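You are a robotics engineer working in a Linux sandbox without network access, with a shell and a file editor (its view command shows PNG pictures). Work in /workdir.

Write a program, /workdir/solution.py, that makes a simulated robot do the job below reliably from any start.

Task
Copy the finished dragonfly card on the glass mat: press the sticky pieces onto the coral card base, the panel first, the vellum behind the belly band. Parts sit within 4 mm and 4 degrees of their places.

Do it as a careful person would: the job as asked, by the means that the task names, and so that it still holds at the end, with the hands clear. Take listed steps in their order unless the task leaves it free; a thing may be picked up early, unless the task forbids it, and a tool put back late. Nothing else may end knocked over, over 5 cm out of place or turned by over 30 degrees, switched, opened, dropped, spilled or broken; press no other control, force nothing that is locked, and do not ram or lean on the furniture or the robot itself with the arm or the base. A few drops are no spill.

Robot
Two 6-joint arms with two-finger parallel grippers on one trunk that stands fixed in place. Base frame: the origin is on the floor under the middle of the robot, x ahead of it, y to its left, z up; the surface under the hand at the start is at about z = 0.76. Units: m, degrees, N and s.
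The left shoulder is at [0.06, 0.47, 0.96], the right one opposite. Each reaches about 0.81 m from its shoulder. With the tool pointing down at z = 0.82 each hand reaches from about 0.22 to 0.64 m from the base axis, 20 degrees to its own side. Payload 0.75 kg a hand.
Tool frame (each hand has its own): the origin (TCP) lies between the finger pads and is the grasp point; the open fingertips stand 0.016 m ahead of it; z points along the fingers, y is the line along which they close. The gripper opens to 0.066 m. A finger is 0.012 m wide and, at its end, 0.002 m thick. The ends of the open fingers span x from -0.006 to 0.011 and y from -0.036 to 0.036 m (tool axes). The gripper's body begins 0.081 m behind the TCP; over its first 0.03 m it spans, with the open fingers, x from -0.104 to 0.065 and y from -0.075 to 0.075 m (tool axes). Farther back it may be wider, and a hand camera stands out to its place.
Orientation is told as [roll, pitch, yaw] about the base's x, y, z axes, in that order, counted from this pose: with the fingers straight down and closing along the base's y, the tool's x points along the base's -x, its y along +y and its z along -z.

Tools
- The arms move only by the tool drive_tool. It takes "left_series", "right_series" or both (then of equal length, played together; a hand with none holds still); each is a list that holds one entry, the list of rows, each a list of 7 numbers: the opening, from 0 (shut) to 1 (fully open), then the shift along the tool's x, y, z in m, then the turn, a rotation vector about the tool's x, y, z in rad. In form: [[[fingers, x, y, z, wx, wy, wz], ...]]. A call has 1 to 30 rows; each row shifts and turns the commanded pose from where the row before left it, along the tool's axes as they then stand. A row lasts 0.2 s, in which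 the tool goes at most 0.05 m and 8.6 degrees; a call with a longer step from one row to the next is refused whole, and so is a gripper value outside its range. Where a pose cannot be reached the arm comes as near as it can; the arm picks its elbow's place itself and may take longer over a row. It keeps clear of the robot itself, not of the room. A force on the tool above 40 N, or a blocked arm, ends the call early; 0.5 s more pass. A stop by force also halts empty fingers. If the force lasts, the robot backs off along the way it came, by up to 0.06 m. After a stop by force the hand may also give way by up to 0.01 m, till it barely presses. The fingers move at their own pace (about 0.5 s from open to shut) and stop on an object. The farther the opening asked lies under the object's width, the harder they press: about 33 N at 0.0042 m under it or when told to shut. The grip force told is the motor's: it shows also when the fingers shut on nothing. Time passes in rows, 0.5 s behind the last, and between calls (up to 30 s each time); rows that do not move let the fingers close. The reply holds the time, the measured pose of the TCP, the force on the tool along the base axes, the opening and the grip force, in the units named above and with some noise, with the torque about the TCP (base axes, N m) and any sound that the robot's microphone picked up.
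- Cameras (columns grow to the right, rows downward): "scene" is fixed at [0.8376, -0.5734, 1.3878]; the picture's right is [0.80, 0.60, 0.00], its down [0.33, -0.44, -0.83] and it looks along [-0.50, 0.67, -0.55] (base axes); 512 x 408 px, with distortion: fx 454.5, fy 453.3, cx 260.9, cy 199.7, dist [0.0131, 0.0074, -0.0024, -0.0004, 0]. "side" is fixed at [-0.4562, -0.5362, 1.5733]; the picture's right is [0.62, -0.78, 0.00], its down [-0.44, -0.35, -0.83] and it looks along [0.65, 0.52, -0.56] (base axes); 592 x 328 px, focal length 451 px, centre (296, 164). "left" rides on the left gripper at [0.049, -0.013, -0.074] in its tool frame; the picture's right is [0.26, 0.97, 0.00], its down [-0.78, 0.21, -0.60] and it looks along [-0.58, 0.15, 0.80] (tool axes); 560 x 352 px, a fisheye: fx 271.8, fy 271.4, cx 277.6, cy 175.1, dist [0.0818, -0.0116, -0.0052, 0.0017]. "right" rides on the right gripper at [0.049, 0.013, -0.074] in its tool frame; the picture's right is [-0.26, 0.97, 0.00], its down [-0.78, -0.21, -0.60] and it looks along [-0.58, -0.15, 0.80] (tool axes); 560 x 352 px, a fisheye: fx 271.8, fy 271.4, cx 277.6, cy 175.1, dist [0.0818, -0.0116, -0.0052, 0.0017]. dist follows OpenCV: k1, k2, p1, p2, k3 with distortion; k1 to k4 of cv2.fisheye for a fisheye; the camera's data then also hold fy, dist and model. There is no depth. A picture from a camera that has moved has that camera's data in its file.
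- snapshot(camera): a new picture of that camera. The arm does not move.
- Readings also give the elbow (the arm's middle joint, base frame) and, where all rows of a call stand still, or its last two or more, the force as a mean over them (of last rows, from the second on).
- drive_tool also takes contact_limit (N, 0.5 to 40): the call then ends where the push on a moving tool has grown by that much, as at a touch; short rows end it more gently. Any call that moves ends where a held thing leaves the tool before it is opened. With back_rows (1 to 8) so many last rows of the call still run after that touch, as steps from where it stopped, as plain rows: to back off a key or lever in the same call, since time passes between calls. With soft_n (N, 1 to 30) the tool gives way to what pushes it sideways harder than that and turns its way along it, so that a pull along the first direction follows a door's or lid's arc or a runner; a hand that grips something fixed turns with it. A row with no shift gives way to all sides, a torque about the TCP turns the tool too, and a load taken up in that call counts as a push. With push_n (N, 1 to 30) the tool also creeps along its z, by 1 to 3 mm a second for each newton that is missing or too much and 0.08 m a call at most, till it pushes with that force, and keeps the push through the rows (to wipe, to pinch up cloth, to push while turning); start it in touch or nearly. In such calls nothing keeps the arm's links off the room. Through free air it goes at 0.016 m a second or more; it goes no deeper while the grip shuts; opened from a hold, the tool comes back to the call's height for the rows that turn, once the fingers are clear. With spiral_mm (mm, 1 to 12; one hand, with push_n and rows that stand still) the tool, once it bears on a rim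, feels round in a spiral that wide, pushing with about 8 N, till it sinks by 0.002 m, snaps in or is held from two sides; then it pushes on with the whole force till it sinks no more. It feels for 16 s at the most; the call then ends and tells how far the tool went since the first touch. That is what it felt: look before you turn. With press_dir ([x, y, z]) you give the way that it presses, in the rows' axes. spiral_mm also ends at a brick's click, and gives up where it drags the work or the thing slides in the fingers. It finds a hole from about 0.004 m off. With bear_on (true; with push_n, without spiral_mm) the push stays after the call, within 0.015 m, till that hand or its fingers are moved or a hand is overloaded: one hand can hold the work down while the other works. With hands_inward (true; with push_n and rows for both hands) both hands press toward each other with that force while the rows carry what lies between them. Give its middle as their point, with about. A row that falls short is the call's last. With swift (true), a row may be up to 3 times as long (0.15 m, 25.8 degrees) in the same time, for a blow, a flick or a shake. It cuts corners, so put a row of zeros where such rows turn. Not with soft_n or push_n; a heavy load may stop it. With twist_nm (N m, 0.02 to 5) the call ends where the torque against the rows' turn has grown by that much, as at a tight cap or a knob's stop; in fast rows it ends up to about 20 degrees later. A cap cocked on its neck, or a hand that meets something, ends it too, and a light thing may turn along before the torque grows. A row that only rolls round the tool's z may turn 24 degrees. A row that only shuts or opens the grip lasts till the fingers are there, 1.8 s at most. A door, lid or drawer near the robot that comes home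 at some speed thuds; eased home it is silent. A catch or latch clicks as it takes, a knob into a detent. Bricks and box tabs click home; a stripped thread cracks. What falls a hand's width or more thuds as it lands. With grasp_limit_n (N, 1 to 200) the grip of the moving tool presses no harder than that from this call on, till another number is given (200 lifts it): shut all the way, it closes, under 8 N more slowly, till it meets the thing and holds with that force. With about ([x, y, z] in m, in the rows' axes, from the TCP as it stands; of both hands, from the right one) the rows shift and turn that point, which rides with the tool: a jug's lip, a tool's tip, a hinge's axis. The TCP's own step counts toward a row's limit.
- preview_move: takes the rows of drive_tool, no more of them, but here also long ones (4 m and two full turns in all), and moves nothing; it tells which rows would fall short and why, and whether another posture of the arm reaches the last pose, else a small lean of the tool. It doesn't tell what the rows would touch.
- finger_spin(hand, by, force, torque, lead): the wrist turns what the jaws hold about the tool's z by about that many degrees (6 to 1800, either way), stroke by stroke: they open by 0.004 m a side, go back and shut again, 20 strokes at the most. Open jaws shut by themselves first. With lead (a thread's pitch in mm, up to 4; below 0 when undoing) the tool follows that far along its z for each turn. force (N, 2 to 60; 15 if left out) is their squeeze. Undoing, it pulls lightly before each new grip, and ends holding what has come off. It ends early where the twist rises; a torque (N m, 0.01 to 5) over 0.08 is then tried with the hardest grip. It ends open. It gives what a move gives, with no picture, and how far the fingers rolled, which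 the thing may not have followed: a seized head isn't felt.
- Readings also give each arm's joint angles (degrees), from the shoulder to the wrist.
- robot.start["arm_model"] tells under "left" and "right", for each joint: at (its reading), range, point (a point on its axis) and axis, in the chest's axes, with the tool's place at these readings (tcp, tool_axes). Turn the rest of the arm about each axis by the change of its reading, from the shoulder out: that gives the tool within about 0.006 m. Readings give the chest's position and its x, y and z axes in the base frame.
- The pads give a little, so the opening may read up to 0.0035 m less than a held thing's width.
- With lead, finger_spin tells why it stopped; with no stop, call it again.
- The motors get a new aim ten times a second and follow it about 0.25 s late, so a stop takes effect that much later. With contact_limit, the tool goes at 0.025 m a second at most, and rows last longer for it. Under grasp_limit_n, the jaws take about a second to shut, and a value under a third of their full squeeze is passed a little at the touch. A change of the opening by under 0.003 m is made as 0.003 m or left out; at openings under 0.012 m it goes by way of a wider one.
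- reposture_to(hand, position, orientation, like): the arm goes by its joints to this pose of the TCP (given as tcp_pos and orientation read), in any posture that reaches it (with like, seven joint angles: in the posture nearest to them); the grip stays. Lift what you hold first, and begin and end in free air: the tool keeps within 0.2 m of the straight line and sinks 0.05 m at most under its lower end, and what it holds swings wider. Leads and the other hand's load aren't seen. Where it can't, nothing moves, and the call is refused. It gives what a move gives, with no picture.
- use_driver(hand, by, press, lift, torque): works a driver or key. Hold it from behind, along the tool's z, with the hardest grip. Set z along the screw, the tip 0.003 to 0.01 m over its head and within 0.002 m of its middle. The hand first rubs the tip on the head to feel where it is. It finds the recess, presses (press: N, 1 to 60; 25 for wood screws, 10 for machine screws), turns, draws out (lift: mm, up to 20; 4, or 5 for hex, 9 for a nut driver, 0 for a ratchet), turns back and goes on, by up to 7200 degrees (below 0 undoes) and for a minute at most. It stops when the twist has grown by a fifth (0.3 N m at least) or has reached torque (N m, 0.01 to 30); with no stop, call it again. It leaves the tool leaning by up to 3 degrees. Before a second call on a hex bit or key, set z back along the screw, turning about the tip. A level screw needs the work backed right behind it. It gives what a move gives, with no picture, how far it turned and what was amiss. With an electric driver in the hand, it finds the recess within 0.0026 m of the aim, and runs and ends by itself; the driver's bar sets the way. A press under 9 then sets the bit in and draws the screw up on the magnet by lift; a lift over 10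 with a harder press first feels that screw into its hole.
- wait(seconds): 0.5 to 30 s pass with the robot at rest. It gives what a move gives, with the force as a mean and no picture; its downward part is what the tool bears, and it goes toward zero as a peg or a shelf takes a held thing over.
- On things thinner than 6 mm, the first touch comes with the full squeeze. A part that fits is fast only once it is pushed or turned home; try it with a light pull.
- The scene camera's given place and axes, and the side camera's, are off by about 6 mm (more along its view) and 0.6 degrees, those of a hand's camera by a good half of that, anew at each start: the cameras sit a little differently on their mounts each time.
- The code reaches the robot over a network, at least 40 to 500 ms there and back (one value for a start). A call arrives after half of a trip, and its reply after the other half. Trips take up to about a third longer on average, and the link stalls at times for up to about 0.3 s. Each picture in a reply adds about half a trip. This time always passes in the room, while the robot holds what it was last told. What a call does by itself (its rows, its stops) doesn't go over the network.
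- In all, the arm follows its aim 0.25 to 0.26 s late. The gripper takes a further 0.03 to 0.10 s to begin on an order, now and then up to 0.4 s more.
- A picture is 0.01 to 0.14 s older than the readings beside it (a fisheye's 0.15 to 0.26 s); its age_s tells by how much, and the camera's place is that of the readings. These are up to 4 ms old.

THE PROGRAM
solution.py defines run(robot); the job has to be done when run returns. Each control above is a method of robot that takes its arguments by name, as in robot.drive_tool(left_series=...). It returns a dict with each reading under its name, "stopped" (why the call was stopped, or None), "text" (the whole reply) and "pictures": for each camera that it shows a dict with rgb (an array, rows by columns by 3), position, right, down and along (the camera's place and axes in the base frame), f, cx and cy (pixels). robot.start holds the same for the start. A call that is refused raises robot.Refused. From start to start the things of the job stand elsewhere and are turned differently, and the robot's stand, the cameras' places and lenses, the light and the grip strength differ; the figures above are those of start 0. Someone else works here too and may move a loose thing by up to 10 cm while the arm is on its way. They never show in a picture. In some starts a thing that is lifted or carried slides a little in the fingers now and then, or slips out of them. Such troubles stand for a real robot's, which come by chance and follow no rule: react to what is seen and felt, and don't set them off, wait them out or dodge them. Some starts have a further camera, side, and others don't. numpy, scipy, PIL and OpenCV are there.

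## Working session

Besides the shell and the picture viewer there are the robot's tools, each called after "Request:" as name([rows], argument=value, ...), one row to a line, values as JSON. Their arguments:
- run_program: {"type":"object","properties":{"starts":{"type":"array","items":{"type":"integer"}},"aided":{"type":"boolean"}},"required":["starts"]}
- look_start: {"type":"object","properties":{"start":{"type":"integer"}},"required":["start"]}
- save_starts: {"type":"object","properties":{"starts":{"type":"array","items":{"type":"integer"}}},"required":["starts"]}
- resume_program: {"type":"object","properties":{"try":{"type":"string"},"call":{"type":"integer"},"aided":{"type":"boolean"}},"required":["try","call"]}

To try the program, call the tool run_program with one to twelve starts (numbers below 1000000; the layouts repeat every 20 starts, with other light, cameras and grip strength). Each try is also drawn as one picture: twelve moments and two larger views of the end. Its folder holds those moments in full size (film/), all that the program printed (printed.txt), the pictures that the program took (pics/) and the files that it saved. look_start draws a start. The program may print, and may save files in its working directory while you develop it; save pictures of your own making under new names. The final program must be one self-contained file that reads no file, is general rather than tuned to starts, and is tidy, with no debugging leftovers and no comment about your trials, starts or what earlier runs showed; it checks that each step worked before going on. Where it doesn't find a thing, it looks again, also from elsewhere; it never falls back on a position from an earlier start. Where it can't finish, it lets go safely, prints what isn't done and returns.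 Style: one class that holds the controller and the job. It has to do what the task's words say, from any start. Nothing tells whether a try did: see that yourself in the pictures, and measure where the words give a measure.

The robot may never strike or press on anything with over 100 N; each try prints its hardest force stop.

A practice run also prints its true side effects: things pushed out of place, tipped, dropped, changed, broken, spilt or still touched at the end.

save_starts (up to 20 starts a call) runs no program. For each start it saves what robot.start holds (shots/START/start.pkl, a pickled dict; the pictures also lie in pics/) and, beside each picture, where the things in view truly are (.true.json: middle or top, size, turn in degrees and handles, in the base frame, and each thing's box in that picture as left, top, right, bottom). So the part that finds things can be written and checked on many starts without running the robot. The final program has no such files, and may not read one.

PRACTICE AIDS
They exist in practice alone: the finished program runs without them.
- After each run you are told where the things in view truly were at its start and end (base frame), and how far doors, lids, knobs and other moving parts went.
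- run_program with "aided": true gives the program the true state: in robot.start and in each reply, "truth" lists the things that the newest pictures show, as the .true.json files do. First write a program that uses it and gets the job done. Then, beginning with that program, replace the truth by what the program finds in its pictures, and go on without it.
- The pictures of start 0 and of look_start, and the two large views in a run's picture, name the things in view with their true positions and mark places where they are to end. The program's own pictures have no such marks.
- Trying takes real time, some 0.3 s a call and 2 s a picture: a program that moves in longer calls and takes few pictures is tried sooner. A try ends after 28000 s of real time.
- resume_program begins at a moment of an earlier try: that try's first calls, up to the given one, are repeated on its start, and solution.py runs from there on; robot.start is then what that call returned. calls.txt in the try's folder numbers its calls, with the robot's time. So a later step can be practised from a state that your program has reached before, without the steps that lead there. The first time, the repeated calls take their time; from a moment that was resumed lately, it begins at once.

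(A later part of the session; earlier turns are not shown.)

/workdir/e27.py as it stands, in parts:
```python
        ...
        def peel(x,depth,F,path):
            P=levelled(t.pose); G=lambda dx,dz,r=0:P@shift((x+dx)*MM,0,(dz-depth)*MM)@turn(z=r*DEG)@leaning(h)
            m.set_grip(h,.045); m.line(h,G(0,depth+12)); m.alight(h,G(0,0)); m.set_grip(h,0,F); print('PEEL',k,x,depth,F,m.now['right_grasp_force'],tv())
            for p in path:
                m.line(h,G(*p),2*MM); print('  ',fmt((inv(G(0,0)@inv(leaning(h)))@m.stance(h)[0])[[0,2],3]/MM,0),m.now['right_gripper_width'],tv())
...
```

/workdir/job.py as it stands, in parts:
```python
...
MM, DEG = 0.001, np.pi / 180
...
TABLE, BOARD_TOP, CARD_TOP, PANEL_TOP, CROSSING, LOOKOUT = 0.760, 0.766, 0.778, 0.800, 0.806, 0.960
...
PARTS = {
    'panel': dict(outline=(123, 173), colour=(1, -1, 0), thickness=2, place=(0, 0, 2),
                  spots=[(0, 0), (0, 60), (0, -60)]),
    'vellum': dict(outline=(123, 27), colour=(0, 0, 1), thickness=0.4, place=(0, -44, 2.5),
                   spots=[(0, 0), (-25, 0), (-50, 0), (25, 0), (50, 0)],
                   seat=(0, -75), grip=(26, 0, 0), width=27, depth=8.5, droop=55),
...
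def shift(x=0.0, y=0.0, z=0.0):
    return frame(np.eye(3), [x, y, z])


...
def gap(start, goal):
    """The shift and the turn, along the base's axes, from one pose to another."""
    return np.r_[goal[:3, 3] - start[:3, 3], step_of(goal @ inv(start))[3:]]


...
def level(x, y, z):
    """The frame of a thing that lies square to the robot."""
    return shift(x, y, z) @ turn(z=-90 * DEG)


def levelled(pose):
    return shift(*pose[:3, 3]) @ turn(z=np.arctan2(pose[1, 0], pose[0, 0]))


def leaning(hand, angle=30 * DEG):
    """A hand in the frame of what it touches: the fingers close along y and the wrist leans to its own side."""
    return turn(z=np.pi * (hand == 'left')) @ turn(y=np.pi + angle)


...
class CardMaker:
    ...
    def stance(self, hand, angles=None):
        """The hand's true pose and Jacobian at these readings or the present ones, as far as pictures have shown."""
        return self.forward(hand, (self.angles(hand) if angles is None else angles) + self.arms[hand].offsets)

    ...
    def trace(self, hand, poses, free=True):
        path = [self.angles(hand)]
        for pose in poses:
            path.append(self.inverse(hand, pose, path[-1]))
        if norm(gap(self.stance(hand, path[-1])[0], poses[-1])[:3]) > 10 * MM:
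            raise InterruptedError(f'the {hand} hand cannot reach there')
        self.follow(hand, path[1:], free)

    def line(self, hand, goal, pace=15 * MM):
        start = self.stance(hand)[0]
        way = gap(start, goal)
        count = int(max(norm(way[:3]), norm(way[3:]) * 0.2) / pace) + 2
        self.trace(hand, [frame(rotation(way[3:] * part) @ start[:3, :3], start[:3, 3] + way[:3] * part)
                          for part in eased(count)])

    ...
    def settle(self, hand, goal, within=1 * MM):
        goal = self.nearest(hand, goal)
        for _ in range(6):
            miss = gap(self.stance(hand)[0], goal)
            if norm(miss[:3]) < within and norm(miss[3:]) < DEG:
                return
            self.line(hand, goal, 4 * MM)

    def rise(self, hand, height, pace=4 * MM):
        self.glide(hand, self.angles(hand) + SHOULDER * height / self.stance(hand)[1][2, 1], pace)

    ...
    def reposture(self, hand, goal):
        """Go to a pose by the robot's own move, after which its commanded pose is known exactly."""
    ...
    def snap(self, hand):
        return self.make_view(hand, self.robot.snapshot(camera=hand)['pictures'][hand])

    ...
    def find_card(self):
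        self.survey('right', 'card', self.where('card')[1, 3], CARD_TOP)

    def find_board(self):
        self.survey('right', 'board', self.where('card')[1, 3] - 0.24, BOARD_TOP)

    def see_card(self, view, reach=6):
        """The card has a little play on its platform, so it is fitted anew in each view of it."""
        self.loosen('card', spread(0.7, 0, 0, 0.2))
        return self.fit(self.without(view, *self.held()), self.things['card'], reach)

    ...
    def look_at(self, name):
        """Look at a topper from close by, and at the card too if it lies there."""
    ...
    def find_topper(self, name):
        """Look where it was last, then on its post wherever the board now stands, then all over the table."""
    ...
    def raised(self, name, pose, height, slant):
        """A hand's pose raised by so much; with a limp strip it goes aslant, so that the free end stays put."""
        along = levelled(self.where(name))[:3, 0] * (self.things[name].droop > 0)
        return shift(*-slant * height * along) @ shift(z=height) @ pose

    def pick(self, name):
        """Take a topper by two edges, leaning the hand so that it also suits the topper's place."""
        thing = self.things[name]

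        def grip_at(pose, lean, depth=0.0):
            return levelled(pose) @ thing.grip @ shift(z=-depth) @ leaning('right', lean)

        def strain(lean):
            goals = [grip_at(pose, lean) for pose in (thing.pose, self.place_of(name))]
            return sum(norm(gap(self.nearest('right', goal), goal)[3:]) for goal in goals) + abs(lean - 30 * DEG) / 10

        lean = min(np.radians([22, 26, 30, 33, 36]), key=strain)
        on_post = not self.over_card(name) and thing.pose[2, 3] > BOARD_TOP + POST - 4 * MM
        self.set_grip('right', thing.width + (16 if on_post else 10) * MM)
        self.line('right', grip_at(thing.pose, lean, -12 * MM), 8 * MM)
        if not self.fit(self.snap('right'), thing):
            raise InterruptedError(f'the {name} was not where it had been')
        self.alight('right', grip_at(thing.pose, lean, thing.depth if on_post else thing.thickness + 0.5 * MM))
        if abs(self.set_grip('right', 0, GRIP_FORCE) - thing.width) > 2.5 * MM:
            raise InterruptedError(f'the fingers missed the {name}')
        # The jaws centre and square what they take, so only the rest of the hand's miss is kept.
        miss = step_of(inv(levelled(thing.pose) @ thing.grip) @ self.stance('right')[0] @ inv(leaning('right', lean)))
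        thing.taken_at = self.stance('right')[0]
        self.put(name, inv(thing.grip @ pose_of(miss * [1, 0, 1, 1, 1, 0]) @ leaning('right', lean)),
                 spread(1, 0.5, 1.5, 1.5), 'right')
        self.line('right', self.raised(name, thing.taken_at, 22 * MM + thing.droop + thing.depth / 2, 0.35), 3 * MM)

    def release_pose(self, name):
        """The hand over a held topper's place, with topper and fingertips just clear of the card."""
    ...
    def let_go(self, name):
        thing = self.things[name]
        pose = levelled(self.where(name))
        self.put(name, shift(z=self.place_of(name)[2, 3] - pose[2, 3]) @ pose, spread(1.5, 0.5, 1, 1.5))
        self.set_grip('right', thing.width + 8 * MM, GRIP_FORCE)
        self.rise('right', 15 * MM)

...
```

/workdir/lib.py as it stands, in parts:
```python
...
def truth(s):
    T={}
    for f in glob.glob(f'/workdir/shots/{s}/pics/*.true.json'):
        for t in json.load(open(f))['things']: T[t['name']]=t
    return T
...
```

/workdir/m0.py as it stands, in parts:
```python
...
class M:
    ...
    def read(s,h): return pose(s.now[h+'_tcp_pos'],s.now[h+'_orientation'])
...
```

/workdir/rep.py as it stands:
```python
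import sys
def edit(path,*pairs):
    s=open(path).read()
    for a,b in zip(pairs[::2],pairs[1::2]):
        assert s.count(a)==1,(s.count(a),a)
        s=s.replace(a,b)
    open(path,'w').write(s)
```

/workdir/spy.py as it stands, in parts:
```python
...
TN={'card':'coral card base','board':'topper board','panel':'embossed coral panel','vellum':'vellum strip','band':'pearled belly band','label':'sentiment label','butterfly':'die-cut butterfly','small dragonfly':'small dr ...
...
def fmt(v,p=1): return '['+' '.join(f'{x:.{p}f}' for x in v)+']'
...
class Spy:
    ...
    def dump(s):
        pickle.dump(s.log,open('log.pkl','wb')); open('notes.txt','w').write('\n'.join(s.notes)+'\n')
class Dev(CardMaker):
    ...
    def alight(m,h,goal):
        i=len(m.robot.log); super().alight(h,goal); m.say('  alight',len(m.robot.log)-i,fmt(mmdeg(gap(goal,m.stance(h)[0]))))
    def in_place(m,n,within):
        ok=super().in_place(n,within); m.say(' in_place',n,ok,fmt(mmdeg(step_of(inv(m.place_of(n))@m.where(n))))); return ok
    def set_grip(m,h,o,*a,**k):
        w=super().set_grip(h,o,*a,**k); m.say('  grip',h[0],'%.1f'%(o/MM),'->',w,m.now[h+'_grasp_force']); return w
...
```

Request:
resume_program(try="042_start18", call=149, aided=true)

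```text
start 18: the program ran to its end; ended at 351 s after 15 calls; force stops 0; side effects: none; picture: runs/047_start18/film.png
truly, at the start (base frame, m): embossed coral panel middle [0.371, 0.234, 0.799], turned -102.0 degrees; vellum strip middle [0.316, -0.27, 0.782], turned -90.0 degrees; pearled belly band middle [0.371, -0.27, 0.783], turned -90.0 degrees; sentiment label middle [0.426, -0.326, 0.783], turned -90.0 degrees; die-cut butterfly middle [0.34, -0.368, 0.784], turned -90.0 degrees; small dragonfly middle [0.475, -0.324, 0.784], turned -90.0 degrees; large dragonfly middle [0.447, -0.219, 0.784], turned -90.0 degrees; coral card base middle [0.385, 0.0, 0.777], turned -90.0 degrees; card platform middle [0.385, 0.0, 0.769], turned -90.0 degrees; panel board middle [0.371, 0.234, 0.779], turned -102.0 degrees; topper board middle [0.391, -0.27, 0.771], turned -90.0 degrees; yellow blending tool middle [0.56, -0.355, 0.796], turned -90.0 degrees; wooden stamp middle [0.535, -0.455, 0.772], turned -82.0 degrees; pink dye pad lid middle [0.591, -0.215, 0.778], turned -66.0 degrees; coral dye pad lid middle [0.608, -0.253, 0.778], turned -66.0 degrees; pink blending tool middle [0.63, -0.355, 0.796], turned -90.0 degrees
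truly, at the end (base frame, m): embossed coral panel middle [0.384, -0.001, 0.779], turned -91.0 degrees; vellum strip middle [0.342, -0.257, 0.768], turned -91.0 degrees; pearled belly band middle [0.371, -0.269, 0.783], turned -91.0 degrees; sentiment label middle [0.425, -0.325, 0.783], turned -91.0 degrees; die-cut butterfly middle [0.339, -0.367, 0.784], turned -91.0 degrees; small dragonfly middle [0.474, -0.324, 0.784], turned -91.0 degrees; large dragonfly middle [0.447, -0.219, 0.784], turned -91.0 degrees; coral card base middle [0.385, -0.001, 0.777], turned -90.0 degrees; card platform middle [0.385, 0.0, 0.769], turned -90.0 degrees; panel board middle [0.371, 0.234, 0.779], turned -102.0 degrees; topper board middle [0.391, -0.27, 0.771], turned -91.0 degrees; orange card flap middle [0.636, -0.084, 0.768], turned to -0.0 degrees (shut 0.0, open 178.0); pink dye pad lid middle [0.591, -0.215, 0.778], turned -66.0 degrees; pink dye ink pad middle [0.591, -0.215, 0.773], turned -66.0 degrees; orange greeting card middle [0.678, -0.096, 0.767], turned -111.0 degrees; coral dye pad lid middle [0.608, -0.253, 0.778], turned -66.0 degrees
truly, parts that move: orange card flap turns from 0 (shut) to 178 (open) degrees: -0 at the start, -0 to -0 on the way, -0 at the end; leaf folder flap turns from 0 (shut) to 178 (open) degrees: -0 at the start, -0 to -0 on the way, -0 at the end
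top [-3.8 0.1 60.9] 0.0 [1 -256 -9] -91.0 t180 [0.768, 0.769]
44 [-1.5 -5.5 45.9] 0.0 [1 -256 -9] -91.0 t180 [0.768, 0.769]
34 [3.3 2.1 37.8] 0.0 [1 -256 -9] -91.0 t180 [0.768, 0.769]
24 [-1.5 -5.0 24.4] 0.0 [1 -256 -9] -91.0 t180 [0.768, 0.769]
14 [3.8 -2.1 14.6] 0.0 [1 -256 -9] -91.0 t180 [0.768, 0.769]
6 [-5.4 -6.8 4.1] 0.0 [1 -256 -9] -91.0 t180 [0.768, 0.769]
0 [3.3 -3.3 -0.2] 0.0 [1 -256 -9] -91.0 t180 [0.768, 0.769]
off [8.8 0.9 19.3] 0.035 [1 -256 -9] -91.0 t180 [0.768, 0.769]
```

```bash
cd /workdir; python3 - <<'EOF'
from rep import edit
edit('job.py',"""        self.line('right', self.raised(name, thing.taken_at, 22 * MM + thing.droop + thing.depth / 2, 0.35), 3 * MM)
""","""        if thing.droop:
            # The glue lets go of the post only to a slow peel.
            self.trace('right', [self.raised(name, thing.taken_at, z, 0.35) for z in np.linspace(0, 12 * MM, 36)])
        self.line('right', self.raised(name, thing.taken_at, 22 * MM + thing.droop + thing.depth / 2, 0.35), 3 * MM)
""")
EOF
cat > e34.py <<'EOF'
def counter():
    n=int(open('/workdir/counter').read()); open('/workdir/counter','w').write(str(n+1)); return n
def run(robot):
    spy=Spy(robot); m=Dev(spy); spy.m=m; h='right'; n='vellum'; k=(0,.35,.6)[counter()%3]
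    def tv():
        v=spy.truth[TN['vellum']]; b=spy.truth[TN['card']]; return f"{fmt((np.array(v['centre'])-b['centre']+[.044,0,0])*1e3,0)} {v['yaw']} t{v['tilt']} {v['foot_top_z']}"
    try:
        m.things[n].place=shift(0,-.044,.0005)
        m.reposture('left', level(0.38, 0.3, LOOKOUT + 0.03) @ leaning('left')); m.reposture('right', level(0.39, -0.03, LOOKOUT) @ leaning('right'))
        m.find_card(); m.find_board(); m.find_topper(n); m.pick(n); print('K',k,tv())
        m.line(h,m.raised(n,m.release_pose(n),75*MM,k),12*MM); m.see_card(m.snap(h)); G=m.release_pose(n)
        def rep(s): print(s,fmt(gap(G,m.stance(h)[0])[:3]/MM),m.now['right_gripper_width'],tv())
        m.line(h,m.raised(n,G,56*MM,k),6*MM); m.settle(h,m.raised(n,G,56*MM,k)); rep('top')
        for z in (30,2):
            m.line(h,m.raised(n,G,z*MM,k),3*MM); rep(z)
        m.let_go(n); rep('off'); m.look_at(n); m.in_place(n,2); print(spy.notes[-1])
    except InterruptedError as e: print(e,tv())
    finally: spy.dump()
EOF
cat job.py spy.py e34.py > solution.py; echo 0 > counter
```

```text
(no output)
```

Request:
run_program(starts=[1,18,8,0,4,10], aided=true)

```text
start 1: the program ran to its end; ended at 70 s after 30 calls; force stops 0; side effects: none; picture: runs/048_start1/film.png
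truly, at the start (base frame, m): embossed coral panel middle [0.385, 0.287, 0.799], turned -83.0 degrees; vellum strip middle [0.281, -0.165, 0.782], turned -86.0 degrees; pearled belly band middle [0.336, -0.161, 0.783], turned -86.0 degrees; sentiment label middle [0.395, -0.212, 0.783], turned -86.0 degrees; die-cut butterfly middle [0.313, -0.261, 0.784], turned -86.0 degrees; small dragonfly middle [0.444, -0.206, 0.784], turned -86.0 degrees; large dragonfly middle [0.408, -0.104, 0.784], turned -86.0 degrees; coral card base middle [0.385, 0.1, 0.777], turned -90.0 degrees; card platform middle [0.385, 0.1, 0.769], turned -90.0 degrees; topper board middle [0.356, -0.159, 0.771], turned -86.0 degrees; panel board middle [0.385, 0.287, 0.779], turned -83.0 degrees; yellow blending tool middle [0.56, -0.255, 0.796], turned -90.0 degrees; pink dye pad lid middle [0.591, -0.114, 0.778], turned -67.0 degrees; orange card flap middle [0.639, 0.016, 0.768], turned to -0.0 degrees (shut 0.0, open 178.0); pink dye ink pad middle [0.591, -0.114, 0.773], turned -67.0 degrees; coral dye pad lid middle [0.607, -0.152, 0.778], turned -67.0 degrees
truly, at the end (base frame, m): embossed coral panel middle [0.385, 0.287, 0.799], turned -83.0 degrees; vellum strip middle [0.341, 0.093, 0.778], turned -90.0 degrees; pearled belly band middle [0.338, -0.16, 0.783], turned -86.0 degrees; sentiment label middle [0.397, -0.211, 0.783], turned -86.0 degrees; die-cut butterfly middle [0.315, -0.26, 0.784], turned -86.0 degrees; small dragonfly middle [0.446, -0.205, 0.784], turned -86.0 degrees; large dragonfly middle [0.41, -0.103, 0.784], turned -86.0 degrees; coral card base middle [0.385, 0.1, 0.777], turned -90.0 degrees; card platform middle [0.385, 0.1, 0.769], turned -90.0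 degrees; panel board middle [0.385, 0.287, 0.779], turned -83.0 degrees; topper board middle [0.358, -0.158, 0.771], turned -86.0 degrees; orange card flap middle [0.639, 0.016, 0.768], turned to -0.0 degrees (shut 0.0, open 178.0); pink dye pad lid middle [0.591, -0.114, 0.778], turned -67.0 degrees; pink dye ink pad middle [0.591, -0.114, 0.773], turned -67.0 degrees; coral dye pad lid middle [0.607, -0.152, 0.778], turned -67.0 degrees; coral dye ink pad middle [0.607, -0.152, 0.773], turned -67.0 degrees
truly, parts that move: orange card flap turns from 0 (shut) to 178 (open) degrees: -0 at the start, -0 to -0 on the way, -0 at the end; leaf folder flap turns from 0 (shut) to 178 (open) degrees: -0 at the start, -0 to -0 on the way, -0 at the end; dragonfly greeting card front turns from 0 (shut) to 178 (open) degrees: -0 at the start, -0 to -0 on the way, -0 at the end
K 0 [-57 -257 52] -87.0 t59 [0.782, 0.876]
top [0.6 0.0 56.1] 0.0269 [1 -18 39] -91.0 t22 [0.778, 0.855]
stopped in row 13 (right hand): the held thing left the tool; the commanded pose is now the measured one [0 -7 1] -90.0 t1 [0.778, 0.779]

start 18: the program ran to its end; ended at 88 s after 38 calls; force stops 0; side effects: none; picture: runs/048_start18/film.png
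truly, at the start (base frame, m): embossed coral panel middle [0.371, 0.234, 0.799], turned -102.0 degrees; vellum strip middle [0.316, -0.27, 0.782], turned -90.0 degrees; pearled belly band middle [0.371, -0.27, 0.783], turned -90.0 degrees; sentiment label middle [0.426, -0.326, 0.783], turned -90.0 degrees; die-cut butterfly middle [0.34, -0.368, 0.784], turned -90.0 degrees; small dragonfly middle [0.475, -0.324, 0.784], turned -90.0 degrees; large dragonfly middle [0.447, -0.219, 0.784], turned -90.0 degrees; coral card base middle [0.385, 0.0, 0.777], turned -90.0 degrees; card platform middle [0.385, 0.0, 0.769], turned -90.0 degrees; panel board middle [0.371, 0.234, 0.779], turned -102.0 degrees; topper board middle [0.391, -0.27, 0.771], turned -90.0 degrees; yellow blending tool middle [0.56, -0.355, 0.796], turned -90.0 degrees; wooden stamp middle [0.535, -0.455, 0.772], turned -82.0 degrees; pink dye pad lid middle [0.591, -0.215, 0.778], turned -66.0 degrees; coral dye pad lid middle [0.608, -0.253, 0.778], turned -66.0 degrees; pink blending tool middle [0.63, -0.355, 0.796], turned -90.0 degrees
truly, at the end (base frame, m): embossed coral panel middle [0.371, 0.234, 0.799], turned -102.0 degrees; vellum strip middle [0.341, 0.001, 0.778], turned -90.0 degrees; pearled belly band middle [0.372, -0.269, 0.783], turned -91.0 degrees; sentiment label middle [0.426, -0.325, 0.783], turned -91.0 degrees; die-cut butterfly middle [0.341, -0.367, 0.784], turned -91.0 degrees; small dragonfly middle [0.475, -0.323, 0.784], turned -91.0 degrees; large dragonfly middle [0.448, -0.219, 0.784], turned -91.0 degrees; coral card base middle [0.385, -0.001, 0.777], turned -90.0 degrees; card platform middle [0.385, 0.0, 0.769], turned -90.0 degrees; panel board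 middle [0.371, 0.234, 0.779], turned -102.0 degrees; topper board middle [0.392, -0.269, 0.771], turned -91.0 degrees; orange card flap middle [0.636, -0.084, 0.768], turned to -0.0 degrees (shut 0.0, open 178.0); pink dye pad lid middle [0.591, -0.215, 0.778], turned -66.0 degrees; pink dye ink pad middle [0.591, -0.215, 0.773], turned -66.0 degrees; orange greeting card middle [0.678, -0.096, 0.767], turned -111.0 degrees; glass craft mat middle [0.696, -0.011, 0.763], turned -90.0 degrees
truly, parts that move: peach card blank front turns from 0 (shut) to 178 (open) degrees: 2.4 at the start, 2.4 to 2.4 on the way, 2.4 at the end; leaf folder flap turns from 0 (shut) to 178 (open) degrees: -0 at the start, -0 to -0 on the way, -0 at the end; orange card flap turns from 0 (shut) to 178 (open) degrees: -0 at the start, -0 to -0 on the way, -0 at the end
K 0.35 [-25 -257 60] -91.0 t41 [0.807, 0.867]
top [0.2 19.7 56.2] 0.0267 [0 5 38] -90.0 t41 [0.785, 0.845]
30 [0.7 11.0 29.1] 0.0267 [1 6 21] -90.0 t29 [0.778, 0.818]
2 [0.4 1.2 2.7] 0.0267 [0 2 8] -90.0 t8 [0.778, 0.792]
off [3.3 5.1 17.0] 0.0347 [0 2 1] -90.0 t0 [0.778, 0.779]
38  in_place vellum False [-3.0 0.9 2.3 6.0 0.1 0.2]

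start 8: the program ran to its end; ended at 83 s after 39 calls; force stops 0; side effects: none; picture: runs/048_start8/film.png
truly, at the start (base frame, m): embossed coral panel middle [0.387, 0.156, 0.799], turned -96.0 degrees; vellum strip middle [0.294, -0.305, 0.782], turned -81.0 degrees; pearled belly band middle [0.349, -0.296, 0.783], turned -81.0 degrees; sentiment label middle [0.412, -0.342, 0.783], turned -81.0 degrees; die-cut butterfly middle [0.335, -0.398, 0.784], turned -81.0 degrees; small dragonfly middle [0.46, -0.331, 0.784], turned -81.0 degrees; large dragonfly middle [0.415, -0.233, 0.784], turned -81.0 degrees; coral card base middle [0.385, -0.05, 0.777], turned -90.0 degrees; card platform middle [0.385, -0.05, 0.769], turned -90.0 degrees; panel board middle [0.387, 0.156, 0.779], turned -96.0 degrees; topper board middle [0.368, -0.293, 0.771], turned -81.0 degrees; yellow blending tool middle [0.56, -0.405, 0.796], turned -90.0 degrees; pink dye pad lid middle [0.596, -0.271, 0.778], turned -66.0 degrees; wooden stamp middle [0.535, -0.505, 0.772], turned -82.0 degrees; coral dye pad lid middle [0.613, -0.308, 0.778], turned -66.0 degrees; pink blending tool middle [0.63, -0.405, 0.796], turned -90.0 degrees
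truly, at the end (base frame, m): embossed coral panel middle [0.387, 0.156, 0.799], turned -96.0 degrees; vellum strip middle [0.341, -0.047, 0.778], turned -90.0 degrees; pearled belly band middle [0.35, -0.296, 0.783], turned -81.0 degrees; sentiment label middle [0.413, -0.342, 0.783], turned -81.0 degrees; die-cut butterfly middle [0.337, -0.398, 0.784], turned -81.0 degrees; small dragonfly middle [0.461, -0.331, 0.784], turned -81.0 degrees; large dragonfly middle [0.417, -0.233, 0.784], turned -81.0 degrees; coral card base middle [0.385, -0.051, 0.777], turned -90.0 degrees; card platform middle [0.385, -0.05, 0.769], turned -90.0 degrees; panel board middle [0.387, 0.156, 0.779], turned -96.0 degrees; topper board middle [0.37, -0.293, 0.771], turned -81.0 degrees; orange card flap middle [0.64, -0.139, 0.768], turned to -0.0 degrees (shut 0.0, open 178.0); pink dye pad lid middle [0.596, -0.271, 0.778], turned -66.0 degrees; peach card blank front middle [0.61, 0.415, 0.764], turned to 2.4 degrees (shut 0.0, open 178.0); peach card blank middle [0.61, 0.415, 0.76], turned -92.0 degrees; orange greeting card middle [0.682, -0.151, 0.767], turned -110.0 degrees
truly, parts that move: peach card blank front turns from 0 (shut) to 178 (open) degrees: 2.4 at the start, 2.4 to 2.4 on the way, 2.4 at the end; orange card flap turns from 0 (shut) to 178 (open) degrees: -0 at the start, -0 to -0 on the way, -0 at the end
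K 0.6 [-48 -239 61] -81.0 t33 [0.811, 0.864]
top [0.7 33.1 56.1] 0.0269 [0 21 40] -90.0 t34 [0.79, 0.844]
30 [-0.7 17.3 29.9] 0.0269 [-2 12 20] -90.0 t26 [0.777, 0.818]
2 [0.8 2.8 2.8] 0.0269 [0 4 7] -90.0 t8 [0.779, 0.79]
off [5.6 8.4 22.1] 0.0348 [0 4 1] -90.0 t0 [0.778, 0.779]
39  in_place vellum False [-4.3 -0.2 0.2 0.7 0.1 0.2]

start 0: the program ran to its end; ended at 94 s after 35 calls; force stops 0; side effects: none; picture: runs/048_start0/film.png
truly, at the start (base frame, m): embossed coral panel middle [0.377, 0.284, 0.799], turned -90.0 degrees; vellum strip middle [0.296, -0.127, 0.782], turned -95.0 degrees; pearled belly band middle [0.351, -0.132, 0.783], turned -95.0 degrees; sentiment label middle [0.401, -0.192, 0.783], turned -95.0 degrees; die-cut butterfly middle [0.312, -0.227, 0.784], turned -95.0 degrees; small dragonfly middle [0.45, -0.194, 0.784], turned -95.0 degrees; large dragonfly middle [0.432, -0.088, 0.784], turned -95.0 degrees; topper board middle [0.371, -0.134, 0.771], turned -95.0 degrees; coral card base middle [0.385, 0.1, 0.777], turned -90.0 degrees; card platform middle [0.385, 0.1, 0.769], turned -90.0 degrees; yellow blending tool middle [0.56, -0.255, 0.796], turned -90.0 degrees; pink dye pad lid middle [0.586, -0.105, 0.778], turned -67.0 degrees; pink dye ink pad middle [0.586, -0.105, 0.773], turned -67.0 degrees; coral dye pad lid middle [0.602, -0.143, 0.778], turned -67.0 degrees; panel board middle [0.377, 0.284, 0.779], turned -90.0 degrees; coral dye ink pad middle [0.602, -0.143, 0.773], turned -67.0 degrees
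truly, at the end (base frame, m): embossed coral panel middle [0.377, 0.284, 0.799], turned -90.0 degrees; vellum strip middle [0.341, 0.101, 0.779], turned -90.0 degrees; pearled belly band middle [0.351, -0.131, 0.783], turned -96.0 degrees; sentiment label middle [0.4, -0.191, 0.783], turned -96.0 degrees; die-cut butterfly middle [0.311, -0.226, 0.784], turned -96.0 degrees; small dragonfly middle [0.449, -0.194, 0.784], turned -96.0 degrees; large dragonfly middle [0.431, -0.087, 0.784], turned -96.0 degrees; coral card base middle [0.385, 0.099, 0.777], turned -90.0 degrees; card platform middle [0.385, 0.1, 0.769], turned -90.0 degrees; panel board middle [0.377, 0.284, 0.779], turned -90.0 degrees; topper board middle [0.371, -0.133, 0.771], turned -96.0 degrees; orange card flap middle [0.634, 0.026, 0.768], turned to -0.0 degrees (shut 0.0, open 178.0); pink dye pad lid middle [0.586, -0.105, 0.778], turned -67.0 degrees; orange greeting card middle [0.676, 0.012, 0.767], turned -112.0 degrees; coral dye pad lid middle [0.602, -0.143, 0.778], turned -67.0 degrees; coral dye ink pad middle [0.602, -0.143, 0.773], turned -67.0 degrees
truly, parts that move: leaf folder flap turns from 0 (shut) to 178 (open) degrees: -0 at the start, -0 to -0 on the way, -0 at the end; orange card flap turns from 0 (shut) to 178 (open) degrees: -0 at the start, -0 to -0 on the way, -0 at the end
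K 0.35 [-44 -210 62] -96.0 t34 [0.812, 0.866]
top [0.2 19.3 56.8] 0.0268 [0 8 42] -90.0 t35 [0.791, 0.846]
30 [-0.4 12.7 32.8] 0.0268 [0 6 23] -90.0 t27 [0.778, 0.822]
2 [-0.3 0.4 1.0] 0.0268 [-1 2 7] -90.0 t7 [0.779, 0.79]
off [1.8 4.6 15.8] 0.0348 [0 2 2] -90.0 t1 [0.778, 0.78]
35  in_place vellum False [-2.8 -0.4 1.9 4.2 0.7 -0.1]

start 4: the program ran to its end; ended at 86 s after 37 calls; force stops 0; side effects: none; picture: runs/048_start4/film.png
truly, at the start (base frame, m): embossed coral panel middle [0.421, 0.171, 0.799], turned -90.0 degrees; vellum strip middle [0.335, -0.246, 0.782], turned -92.0 degrees; pearled belly band middle [0.39, -0.248, 0.783], turned -92.0 degrees; sentiment label middle [0.443, -0.304, 0.783], turned -92.0 degrees; die-cut butterfly middle [0.357, -0.345, 0.784], turned -92.0 degrees; small dragonfly middle [0.492, -0.303, 0.784], turned -92.0 degrees; large dragonfly middle [0.467, -0.198, 0.784], turned -92.0 degrees; topper board middle [0.41, -0.248, 0.771], turned -92.0 degrees; coral card base middle [0.435, 0.0, 0.777], turned -90.0 degrees; card platform middle [0.435, 0.0, 0.769], turned -90.0 degrees; panel board middle [0.421, 0.171, 0.779], turned -90.0 degrees; yellow blending tool middle [0.61, -0.355, 0.796], turned -90.0 degrees; wooden stamp middle [0.585, -0.455, 0.772], turned -82.0 degrees; pink dye pad lid middle [0.651, -0.215, 0.778], turned -66.0 degrees; pink dye ink pad middle [0.651, -0.215, 0.773], turned -66.0 degrees; coral dye pad lid middle [0.667, -0.253, 0.778], turned -66.0 degrees
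truly, at the end (base frame, m): embossed coral panel middle [0.421, 0.171, 0.799], turned -90.0 degrees; vellum strip middle [0.39, 0.001, 0.778], turned -90.0 degrees; pearled belly band middle [0.389, -0.248, 0.783], turned -91.0 degrees; sentiment label middle [0.442, -0.304, 0.783], turned -91.0 degrees; die-cut butterfly middle [0.357, -0.346, 0.784], turned -91.0 degrees; small dragonfly middle [0.492, -0.303, 0.784], turned -91.0 degrees; large dragonfly middle [0.466, -0.198, 0.784], turned -91.0 degrees; coral card base middle [0.435, -0.001, 0.777], turned -90.0 degrees; card platform middle [0.435, 0.0, 0.769], turned -90.0 degrees; panel board middle [0.421, 0.171, 0.779], turned -90.0 degrees; topper board middle [0.409, -0.249, 0.771], turned -91.0 degrees; orange card flap middle [0.697, -0.084, 0.768], turned to -0.0 degrees (shut 0.0, open 178.0); pink dye pad lid middle [0.651, -0.215, 0.778], turned -66.0 degrees; pink dye ink pad middle [0.651, -0.215, 0.773], turned -66.0 degrees; orange greeting card middle [0.739, -0.097, 0.767], turned -111.0 degrees; glass craft mat middle [0.757, -0.012, 0.763], turned -90.0 degrees
truly, parts that move: peach card blank front turns from 0 (shut) to 178 (open) degrees: 2.4 at the start, 2.4 to 2.4 on the way, 2.4 at the end; leaf folder flap turns from 0 (shut) to 178 (open) degrees: -0 at the start, -0 to -0 on the way, -0 at the end; orange card flap turns from 0 (shut) to 178 (open) degrees: -0 at the start, -0 to -0 on the way, -0 at the end
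K 0.6 [-57 -233 59] -91.0 t33 [0.809, 0.862]
top [-0.2 33.1 55.6] 0.0269 [0 21 41] -90.0 t34 [0.791, 0.844]
30 [1.7 18.6 30.1] 0.0269 [2 13 21] -90.0 t26 [0.777, 0.819]
2 [-0.5 1.5 2.6] 0.0269 [-1 3 7] -90.0 t13 [0.778, 0.791]
off [2.1 5.4 15.4] 0.0347 [-1 2 1] -90.0 t0 [0.778, 0.778]
37  in_place vellum False [-3.1 -0.5 2.0 5.6 0.3 -0.0]

start 10: the program ran to its end; ended at 81 s after 37 calls; force stops 0; side effects: none; picture: runs/048_start10/film.png
truly, at the start (base frame, m): embossed coral panel middle [0.377, 0.118, 0.799], turned -88.0 degrees; vellum strip middle [0.283, -0.368, 0.782], turned -91.0 degrees; pearled belly band middle [0.338, -0.369, 0.783], turned -91.0 degrees; sentiment label middle [0.391, -0.425, 0.783], turned -91.0 degrees; die-cut butterfly middle [0.306, -0.467, 0.784], turned -91.0 degrees; small dragonfly middle [0.44, -0.424, 0.784], turned -91.0 degrees; large dragonfly middle [0.415, -0.319, 0.784], turned -91.0 degrees; coral card base middle [0.385, -0.1, 0.777], turned -90.0 degrees; card platform middle [0.385, -0.1, 0.769], turned -90.0 degrees; panel board middle [0.377, 0.118, 0.779], turned -88.0 degrees; topper board middle [0.358, -0.37, 0.771], turned -91.0 degrees; yellow blending tool middle [0.56, -0.455, 0.796], turned -90.0 degrees; wooden stamp middle [0.535, -0.555, 0.772], turned -82.0 degrees; orange card flap middle [0.637, -0.186, 0.768], turned to -0.0 degrees (shut 0.0, open 178.0); leaf folder flap middle [0.652, 0.128, 0.769], turned to -0.0 degrees (shut 0.0, open 178.0); leaf embossing folder middle [0.652, 0.128, 0.767], turned -58.0 degrees
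truly, at the end (base frame, m): embossed coral panel middle [0.377, 0.118, 0.799], turned -88.0 degrees; vellum strip middle [0.341, -0.102, 0.779], turned -90.0 degrees; pearled belly band middle [0.341, -0.368, 0.783], turned -91.0 degrees; sentiment label middle [0.394, -0.424, 0.783], turned -91.0 degrees; die-cut butterfly middle [0.308, -0.466, 0.784], turned -91.0 degrees; small dragonfly middle [0.443, -0.423, 0.784], turned -91.0 degrees; large dragonfly middle [0.418, -0.318, 0.784], turned -91.0 degrees; coral card base middle [0.385, -0.099, 0.777], turned -90.0 degrees; card platform middle [0.385, -0.1, 0.769], turned -90.0 degrees; panel board middle [0.377, 0.118, 0.779], turned -88.0 degrees; topper board middle [0.361, -0.369, 0.771], turned -91.0 degrees; orange card flap middle [0.637, -0.186, 0.768], turned to -0.0 degrees (shut 0.0, open 178.0); pink dye pad lid middle [0.594, -0.319, 0.778], turned -65.0 degrees; pink dye ink pad middle [0.594, -0.319, 0.773], turned -65.0 degrees; peach card blank front middle [0.61, 0.365, 0.764], turned to 2.4 degrees (shut 0.0, open 178.0); peach card blank middle [0.61, 0.365, 0.76], turned -92.0 degrees
truly, parts that move: orange card flap turns from 0 (shut) to 178 (open) degrees: -0 at the start, -0 to -0 on the way, -0 at the end; leaf folder flap turns from 0 (shut) to 178 (open) degrees: -0 at the start, -0 to -0 on the way, -0 at the end; peach card blank front turns from 0 (shut) to 178 (open) degrees: 2.4 at the start, 2.4 to 2.4 on the way, 2.4 at the end; dragonfly greeting card front turns from 0 (shut) to 178 (open) degrees: -0 at the start, -0 to -0 on the way, -0 at the end
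K 0 [-54 -252 61] -92.0 t35 [0.811, 0.866]
top [0.3 0.7 56.6] 0.0269 [1 -14 38] -90.0 t40 [0.784, 0.845]
30 [-1.0 -0.3 29.8] 0.0269 [0 -5 21] -90.0 t28 [0.778, 0.819]
2 [-1.0 -0.6 1.3] 0.0269 [-1 -1 7] -90.0 t24 [0.778, 0.79]
off [5.2 5.8 21.9] 0.0348 [0 -3 2] -90.0 t4 [0.778, 0.78]
37  in_place vellum False [3.8 -0.3 1.2 1.6 0.0 -0.0]
```

```bash
cd /workdir; cat > e35.py <<'EOF'
def counter():
    n=int(open('/workdir/counter').read()); open('/workdir/counter','w').write(str(n+1)); return n
def run(robot):
    spy=Spy(robot); m=Dev(spy); spy.m=m; h='right'; Fs=((6,8,10),(6,10,13,16))[counter()%2]
    try:
        m.reposture('left', level(0.38, 0.3, LOOKOUT + 0.03) @ leaning('left')); m.reposture('right', level(0.39, -0.03, LOOKOUT) @ leaning('right'))
        m.find_card(); m.find_board()
        for n in list(PARTS)[1:]:
            m.find_topper(n); t=m.things[n]; G=lambda d:levelled(t.pose)@t.grip@shift(z=-d)@leaning(h)
            m.set_grip(h,t.width+.016); m.line(h,G(-.012)); m.alight(h,G(t.depth)); out=[]
            for F in Fs:
                m.set_grip(h,0,F); w=m.set_grip(h,0,F); out.append((F,w,m.now['right_grasp_force']))
            print(n,out); m.set_grip(h,t.width+.016,Fs[-1]); m.rise(h,.03)
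    except InterruptedError as e: print(e)
    finally: spy.dump()
EOF
cat job.py spy.py e35.py > solution.py; echo 0 > counter
```

```text
(no output)
```

Request:
run_program(starts=[18,38], aided=true)

```text
start 18: the program ran to its end; ended at 213 s after 122 calls; force stops 0; side effects: none; picture: runs/049_start18/film.png
truly, at the start (base frame, m): embossed coral panel middle [0.371, 0.234, 0.799], turned -102.0 degrees; vellum strip middle [0.316, -0.27, 0.782], turned -90.0 degrees; pearled belly band middle [0.371, -0.27, 0.783], turned -90.0 degrees; sentiment label middle [0.426, -0.326, 0.783], turned -90.0 degrees; die-cut butterfly middle [0.34, -0.368, 0.784], turned -90.0 degrees; small dragonfly middle [0.475, -0.324, 0.784], turned -90.0 degrees; large dragonfly middle [0.447, -0.219, 0.784], turned -90.0 degrees; coral card base middle [0.385, 0.0, 0.777], turned -90.0 degrees; card platform middle [0.385, 0.0, 0.769], turned -90.0 degrees; panel board middle [0.371, 0.234, 0.779], turned -102.0 degrees; topper board middle [0.391, -0.27, 0.771], turned -90.0 degrees; yellow blending tool middle [0.56, -0.355, 0.796], turned -90.0 degrees; wooden stamp middle [0.535, -0.455, 0.772], turned -82.0 degrees; pink dye pad lid middle [0.591, -0.215, 0.778], turned -66.0 degrees; coral dye pad lid middle [0.608, -0.253, 0.778], turned -66.0 degrees; pink blending tool middle [0.63, -0.355, 0.796], turned -90.0 degrees
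truly, at the end (base frame, m): embossed coral panel middle [0.371, 0.234, 0.799], turned -102.0 degrees; vellum strip middle [0.317, -0.27, 0.782], turned -90.0 degrees; pearled belly band middle [0.373, -0.27, 0.783], turned -91.0 degrees; sentiment label middle [0.427, -0.326, 0.783], turned -90.0 degrees; die-cut butterfly middle [0.342, -0.369, 0.784], turned -91.0 degrees; small dragonfly middle [0.473, -0.325, 0.784], turned -89.0 degrees; large dragonfly middle [0.447, -0.219, 0.783], turned -90.0 degrees; topper board middle [0.392, -0.271, 0.771], turned -90.0 degrees; wooden stamp middle [0.535, -0.455, 0.772], turned -82.0 degrees; yellow blending tool middle [0.56, -0.355, 0.796], turned -90.0 degrees; panel board middle [0.371, 0.234, 0.779], turned -102.0 degrees; wooden stamp middle [0.6, -0.44, 0.772], turned -96.0 degrees; pink blending tool middle [0.63, -0.355, 0.796], turned -90.0 degrees; coral dye pad lid middle [0.608, -0.253, 0.778], turned -66.0 degrees; coral dye ink pad middle [0.608, -0.253, 0.773], turned -66.0 degrees; pink dye pad lid middle [0.591, -0.215, 0.778], turned -66.0 degrees
truly, parts that move: peach card blank front turns from 0 (shut) to 178 (open) degrees: 2.4 at the start, 2.4 to 2.4 on the way, 2.4 at the end; leaf folder flap turns from 0 (shut) to 178 (open) degrees: -0 at the start, -0 to -0 on the way, -0 at the end; orange card flap turns from 0 (shut) to 178 (open) degrees: -0 at the start, -0 to -0 on the way, -0 at the end
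vellum [(6, 0.0268, 6.2), (8, 0.0268, 7.9), (10, 0.0267, 10.1)]
band [(6, 0.0264, 5.6), (8, 0.0263, 8.3), (10, 0.0263, 9.8)]
large dragonfly [(6, 0.0464, 5.9), (8, 0.0463, 7.6), (10, 0.0461, 10.0)]
label [(6, 0.0131, 3.9), (8, 0.013, 6.0), (10, 0.0127, 9.2)]
small dragonfly [(6, 0.0225, 5.7), (8, 0.0224, 7.4), (10, 0.0222, 10.0)]
butterfly [(6, 0.0186, 5.1), (8, 0.0185, 8.1), (10, 0.0185, 9.9)]

start 38: the program ran to its end; ended at 248 s after 144 calls; force stops 0; side effects: none; picture: runs/049_start38/film.png
truly, at the start (base frame, m): embossed coral panel middle [0.371, 0.234, 0.799], turned -102.0 degrees; vellum strip middle [0.316, -0.27, 0.782], turned -90.0 degrees; pearled belly band middle [0.371, -0.27, 0.783], turned -90.0 degrees; sentiment label middle [0.426, -0.326, 0.783], turned -90.0 degrees; die-cut butterfly middle [0.34, -0.368, 0.784], turned -90.0 degrees; small dragonfly middle [0.475, -0.324, 0.784], turned -90.0 degrees; large dragonfly middle [0.447, -0.219, 0.784], turned -90.0 degrees; coral card base middle [0.385, 0.0, 0.777], turned -90.0 degrees; card platform middle [0.385, 0.0, 0.769], turned -90.0 degrees; yellow blending tool middle [0.56, -0.355, 0.796], turned -90.0 degrees; topper board middle [0.391, -0.27, 0.771], turned -90.0 degrees; wooden stamp middle [0.535, -0.455, 0.772], turned -82.0 degrees; panel board middle [0.371, 0.234, 0.779], turned -102.0 degrees; pink blending tool middle [0.63, -0.355, 0.796], turned -90.0 degrees; wooden stamp middle [0.6, -0.44, 0.772], turned -96.0 degrees; coral dye pad lid middle [0.608, -0.253, 0.778], turned -66.0 degrees
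truly, at the end (base frame, m): embossed coral panel middle [0.371, 0.234, 0.799], turned -102.0 degrees; vellum strip middle [0.319, -0.27, 0.782], turned -91.0 degrees; pearled belly band middle [0.375, -0.27, 0.783], turned -91.0 degrees; sentiment label middle [0.428, -0.326, 0.783], turned -91.0 degrees; die-cut butterfly middle [0.344, -0.369, 0.784], turned -91.0 degrees; small dragonfly middle [0.478, -0.324, 0.784], turned -89.0 degrees; large dragonfly middle [0.45, -0.221, 0.783], turned -91.0 degrees; topper board middle [0.394, -0.271, 0.771], turned -91.0 degrees; wooden stamp middle [0.535, -0.455, 0.772], turned -82.0 degrees; yellow blending tool middle [0.56, -0.355, 0.796], turned -90.0 degrees; panel board middle [0.371, 0.234, 0.779], turned -102.0 degrees; wooden stamp middle [0.6, -0.44, 0.772], turned -96.0 degrees; pink blending tool middle [0.63, -0.355, 0.796], turned -90.0 degrees; coral dye pad lid middle [0.608, -0.253, 0.778], turned -66.0 degrees; coral dye ink pad middle [0.608, -0.253, 0.773], turned -66.0 degrees; pink dye pad lid middle [0.591, -0.215, 0.778], turned -66.0 degrees
truly, parts that move: orange card flap turns from 0 (shut) to 178 (open) degrees: -0 at the start, -0 to -0 on the way, -0 at the end; peach card blank front turns from 0 (shut) to 178 (open) degrees: 2.4 at the start, 2.4 to 2.4 on the way, 2.4 at the end
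vellum [(6, 0.0267, 7.4), (10, 0.0267, 7.9), (13, 0.0267, 13.1), (16, 0.0267, 16.6)]
band [(6, 0.0262, 6.3), (10, 0.0262, 10.1), (13, 0.026, 12.3), (16, 0.026, 16.0)]
large dragonfly [(6, 0.0462, 6.7), (10, 0.0462, 9.6), (13, 0.046, 12.6), (16, 0.046, 16.1)]
label [(6, 0.013, 8.5), (10, 0.0127, 8.0), (13, 0.0127, 10.6), (16, 0.0127, 10.4)]
small dragonfly [(6, 0.0225, 5.4), (10, 0.0222, 8.7), (13, 0.022, 12.7), (16, 0.022, 16.5)]
butterfly [(6, 0.0187, 4.5), (10, 0.0185, 9.1), (13, 0.0182, 12.8), (16, 0.018, 16.5)]
```

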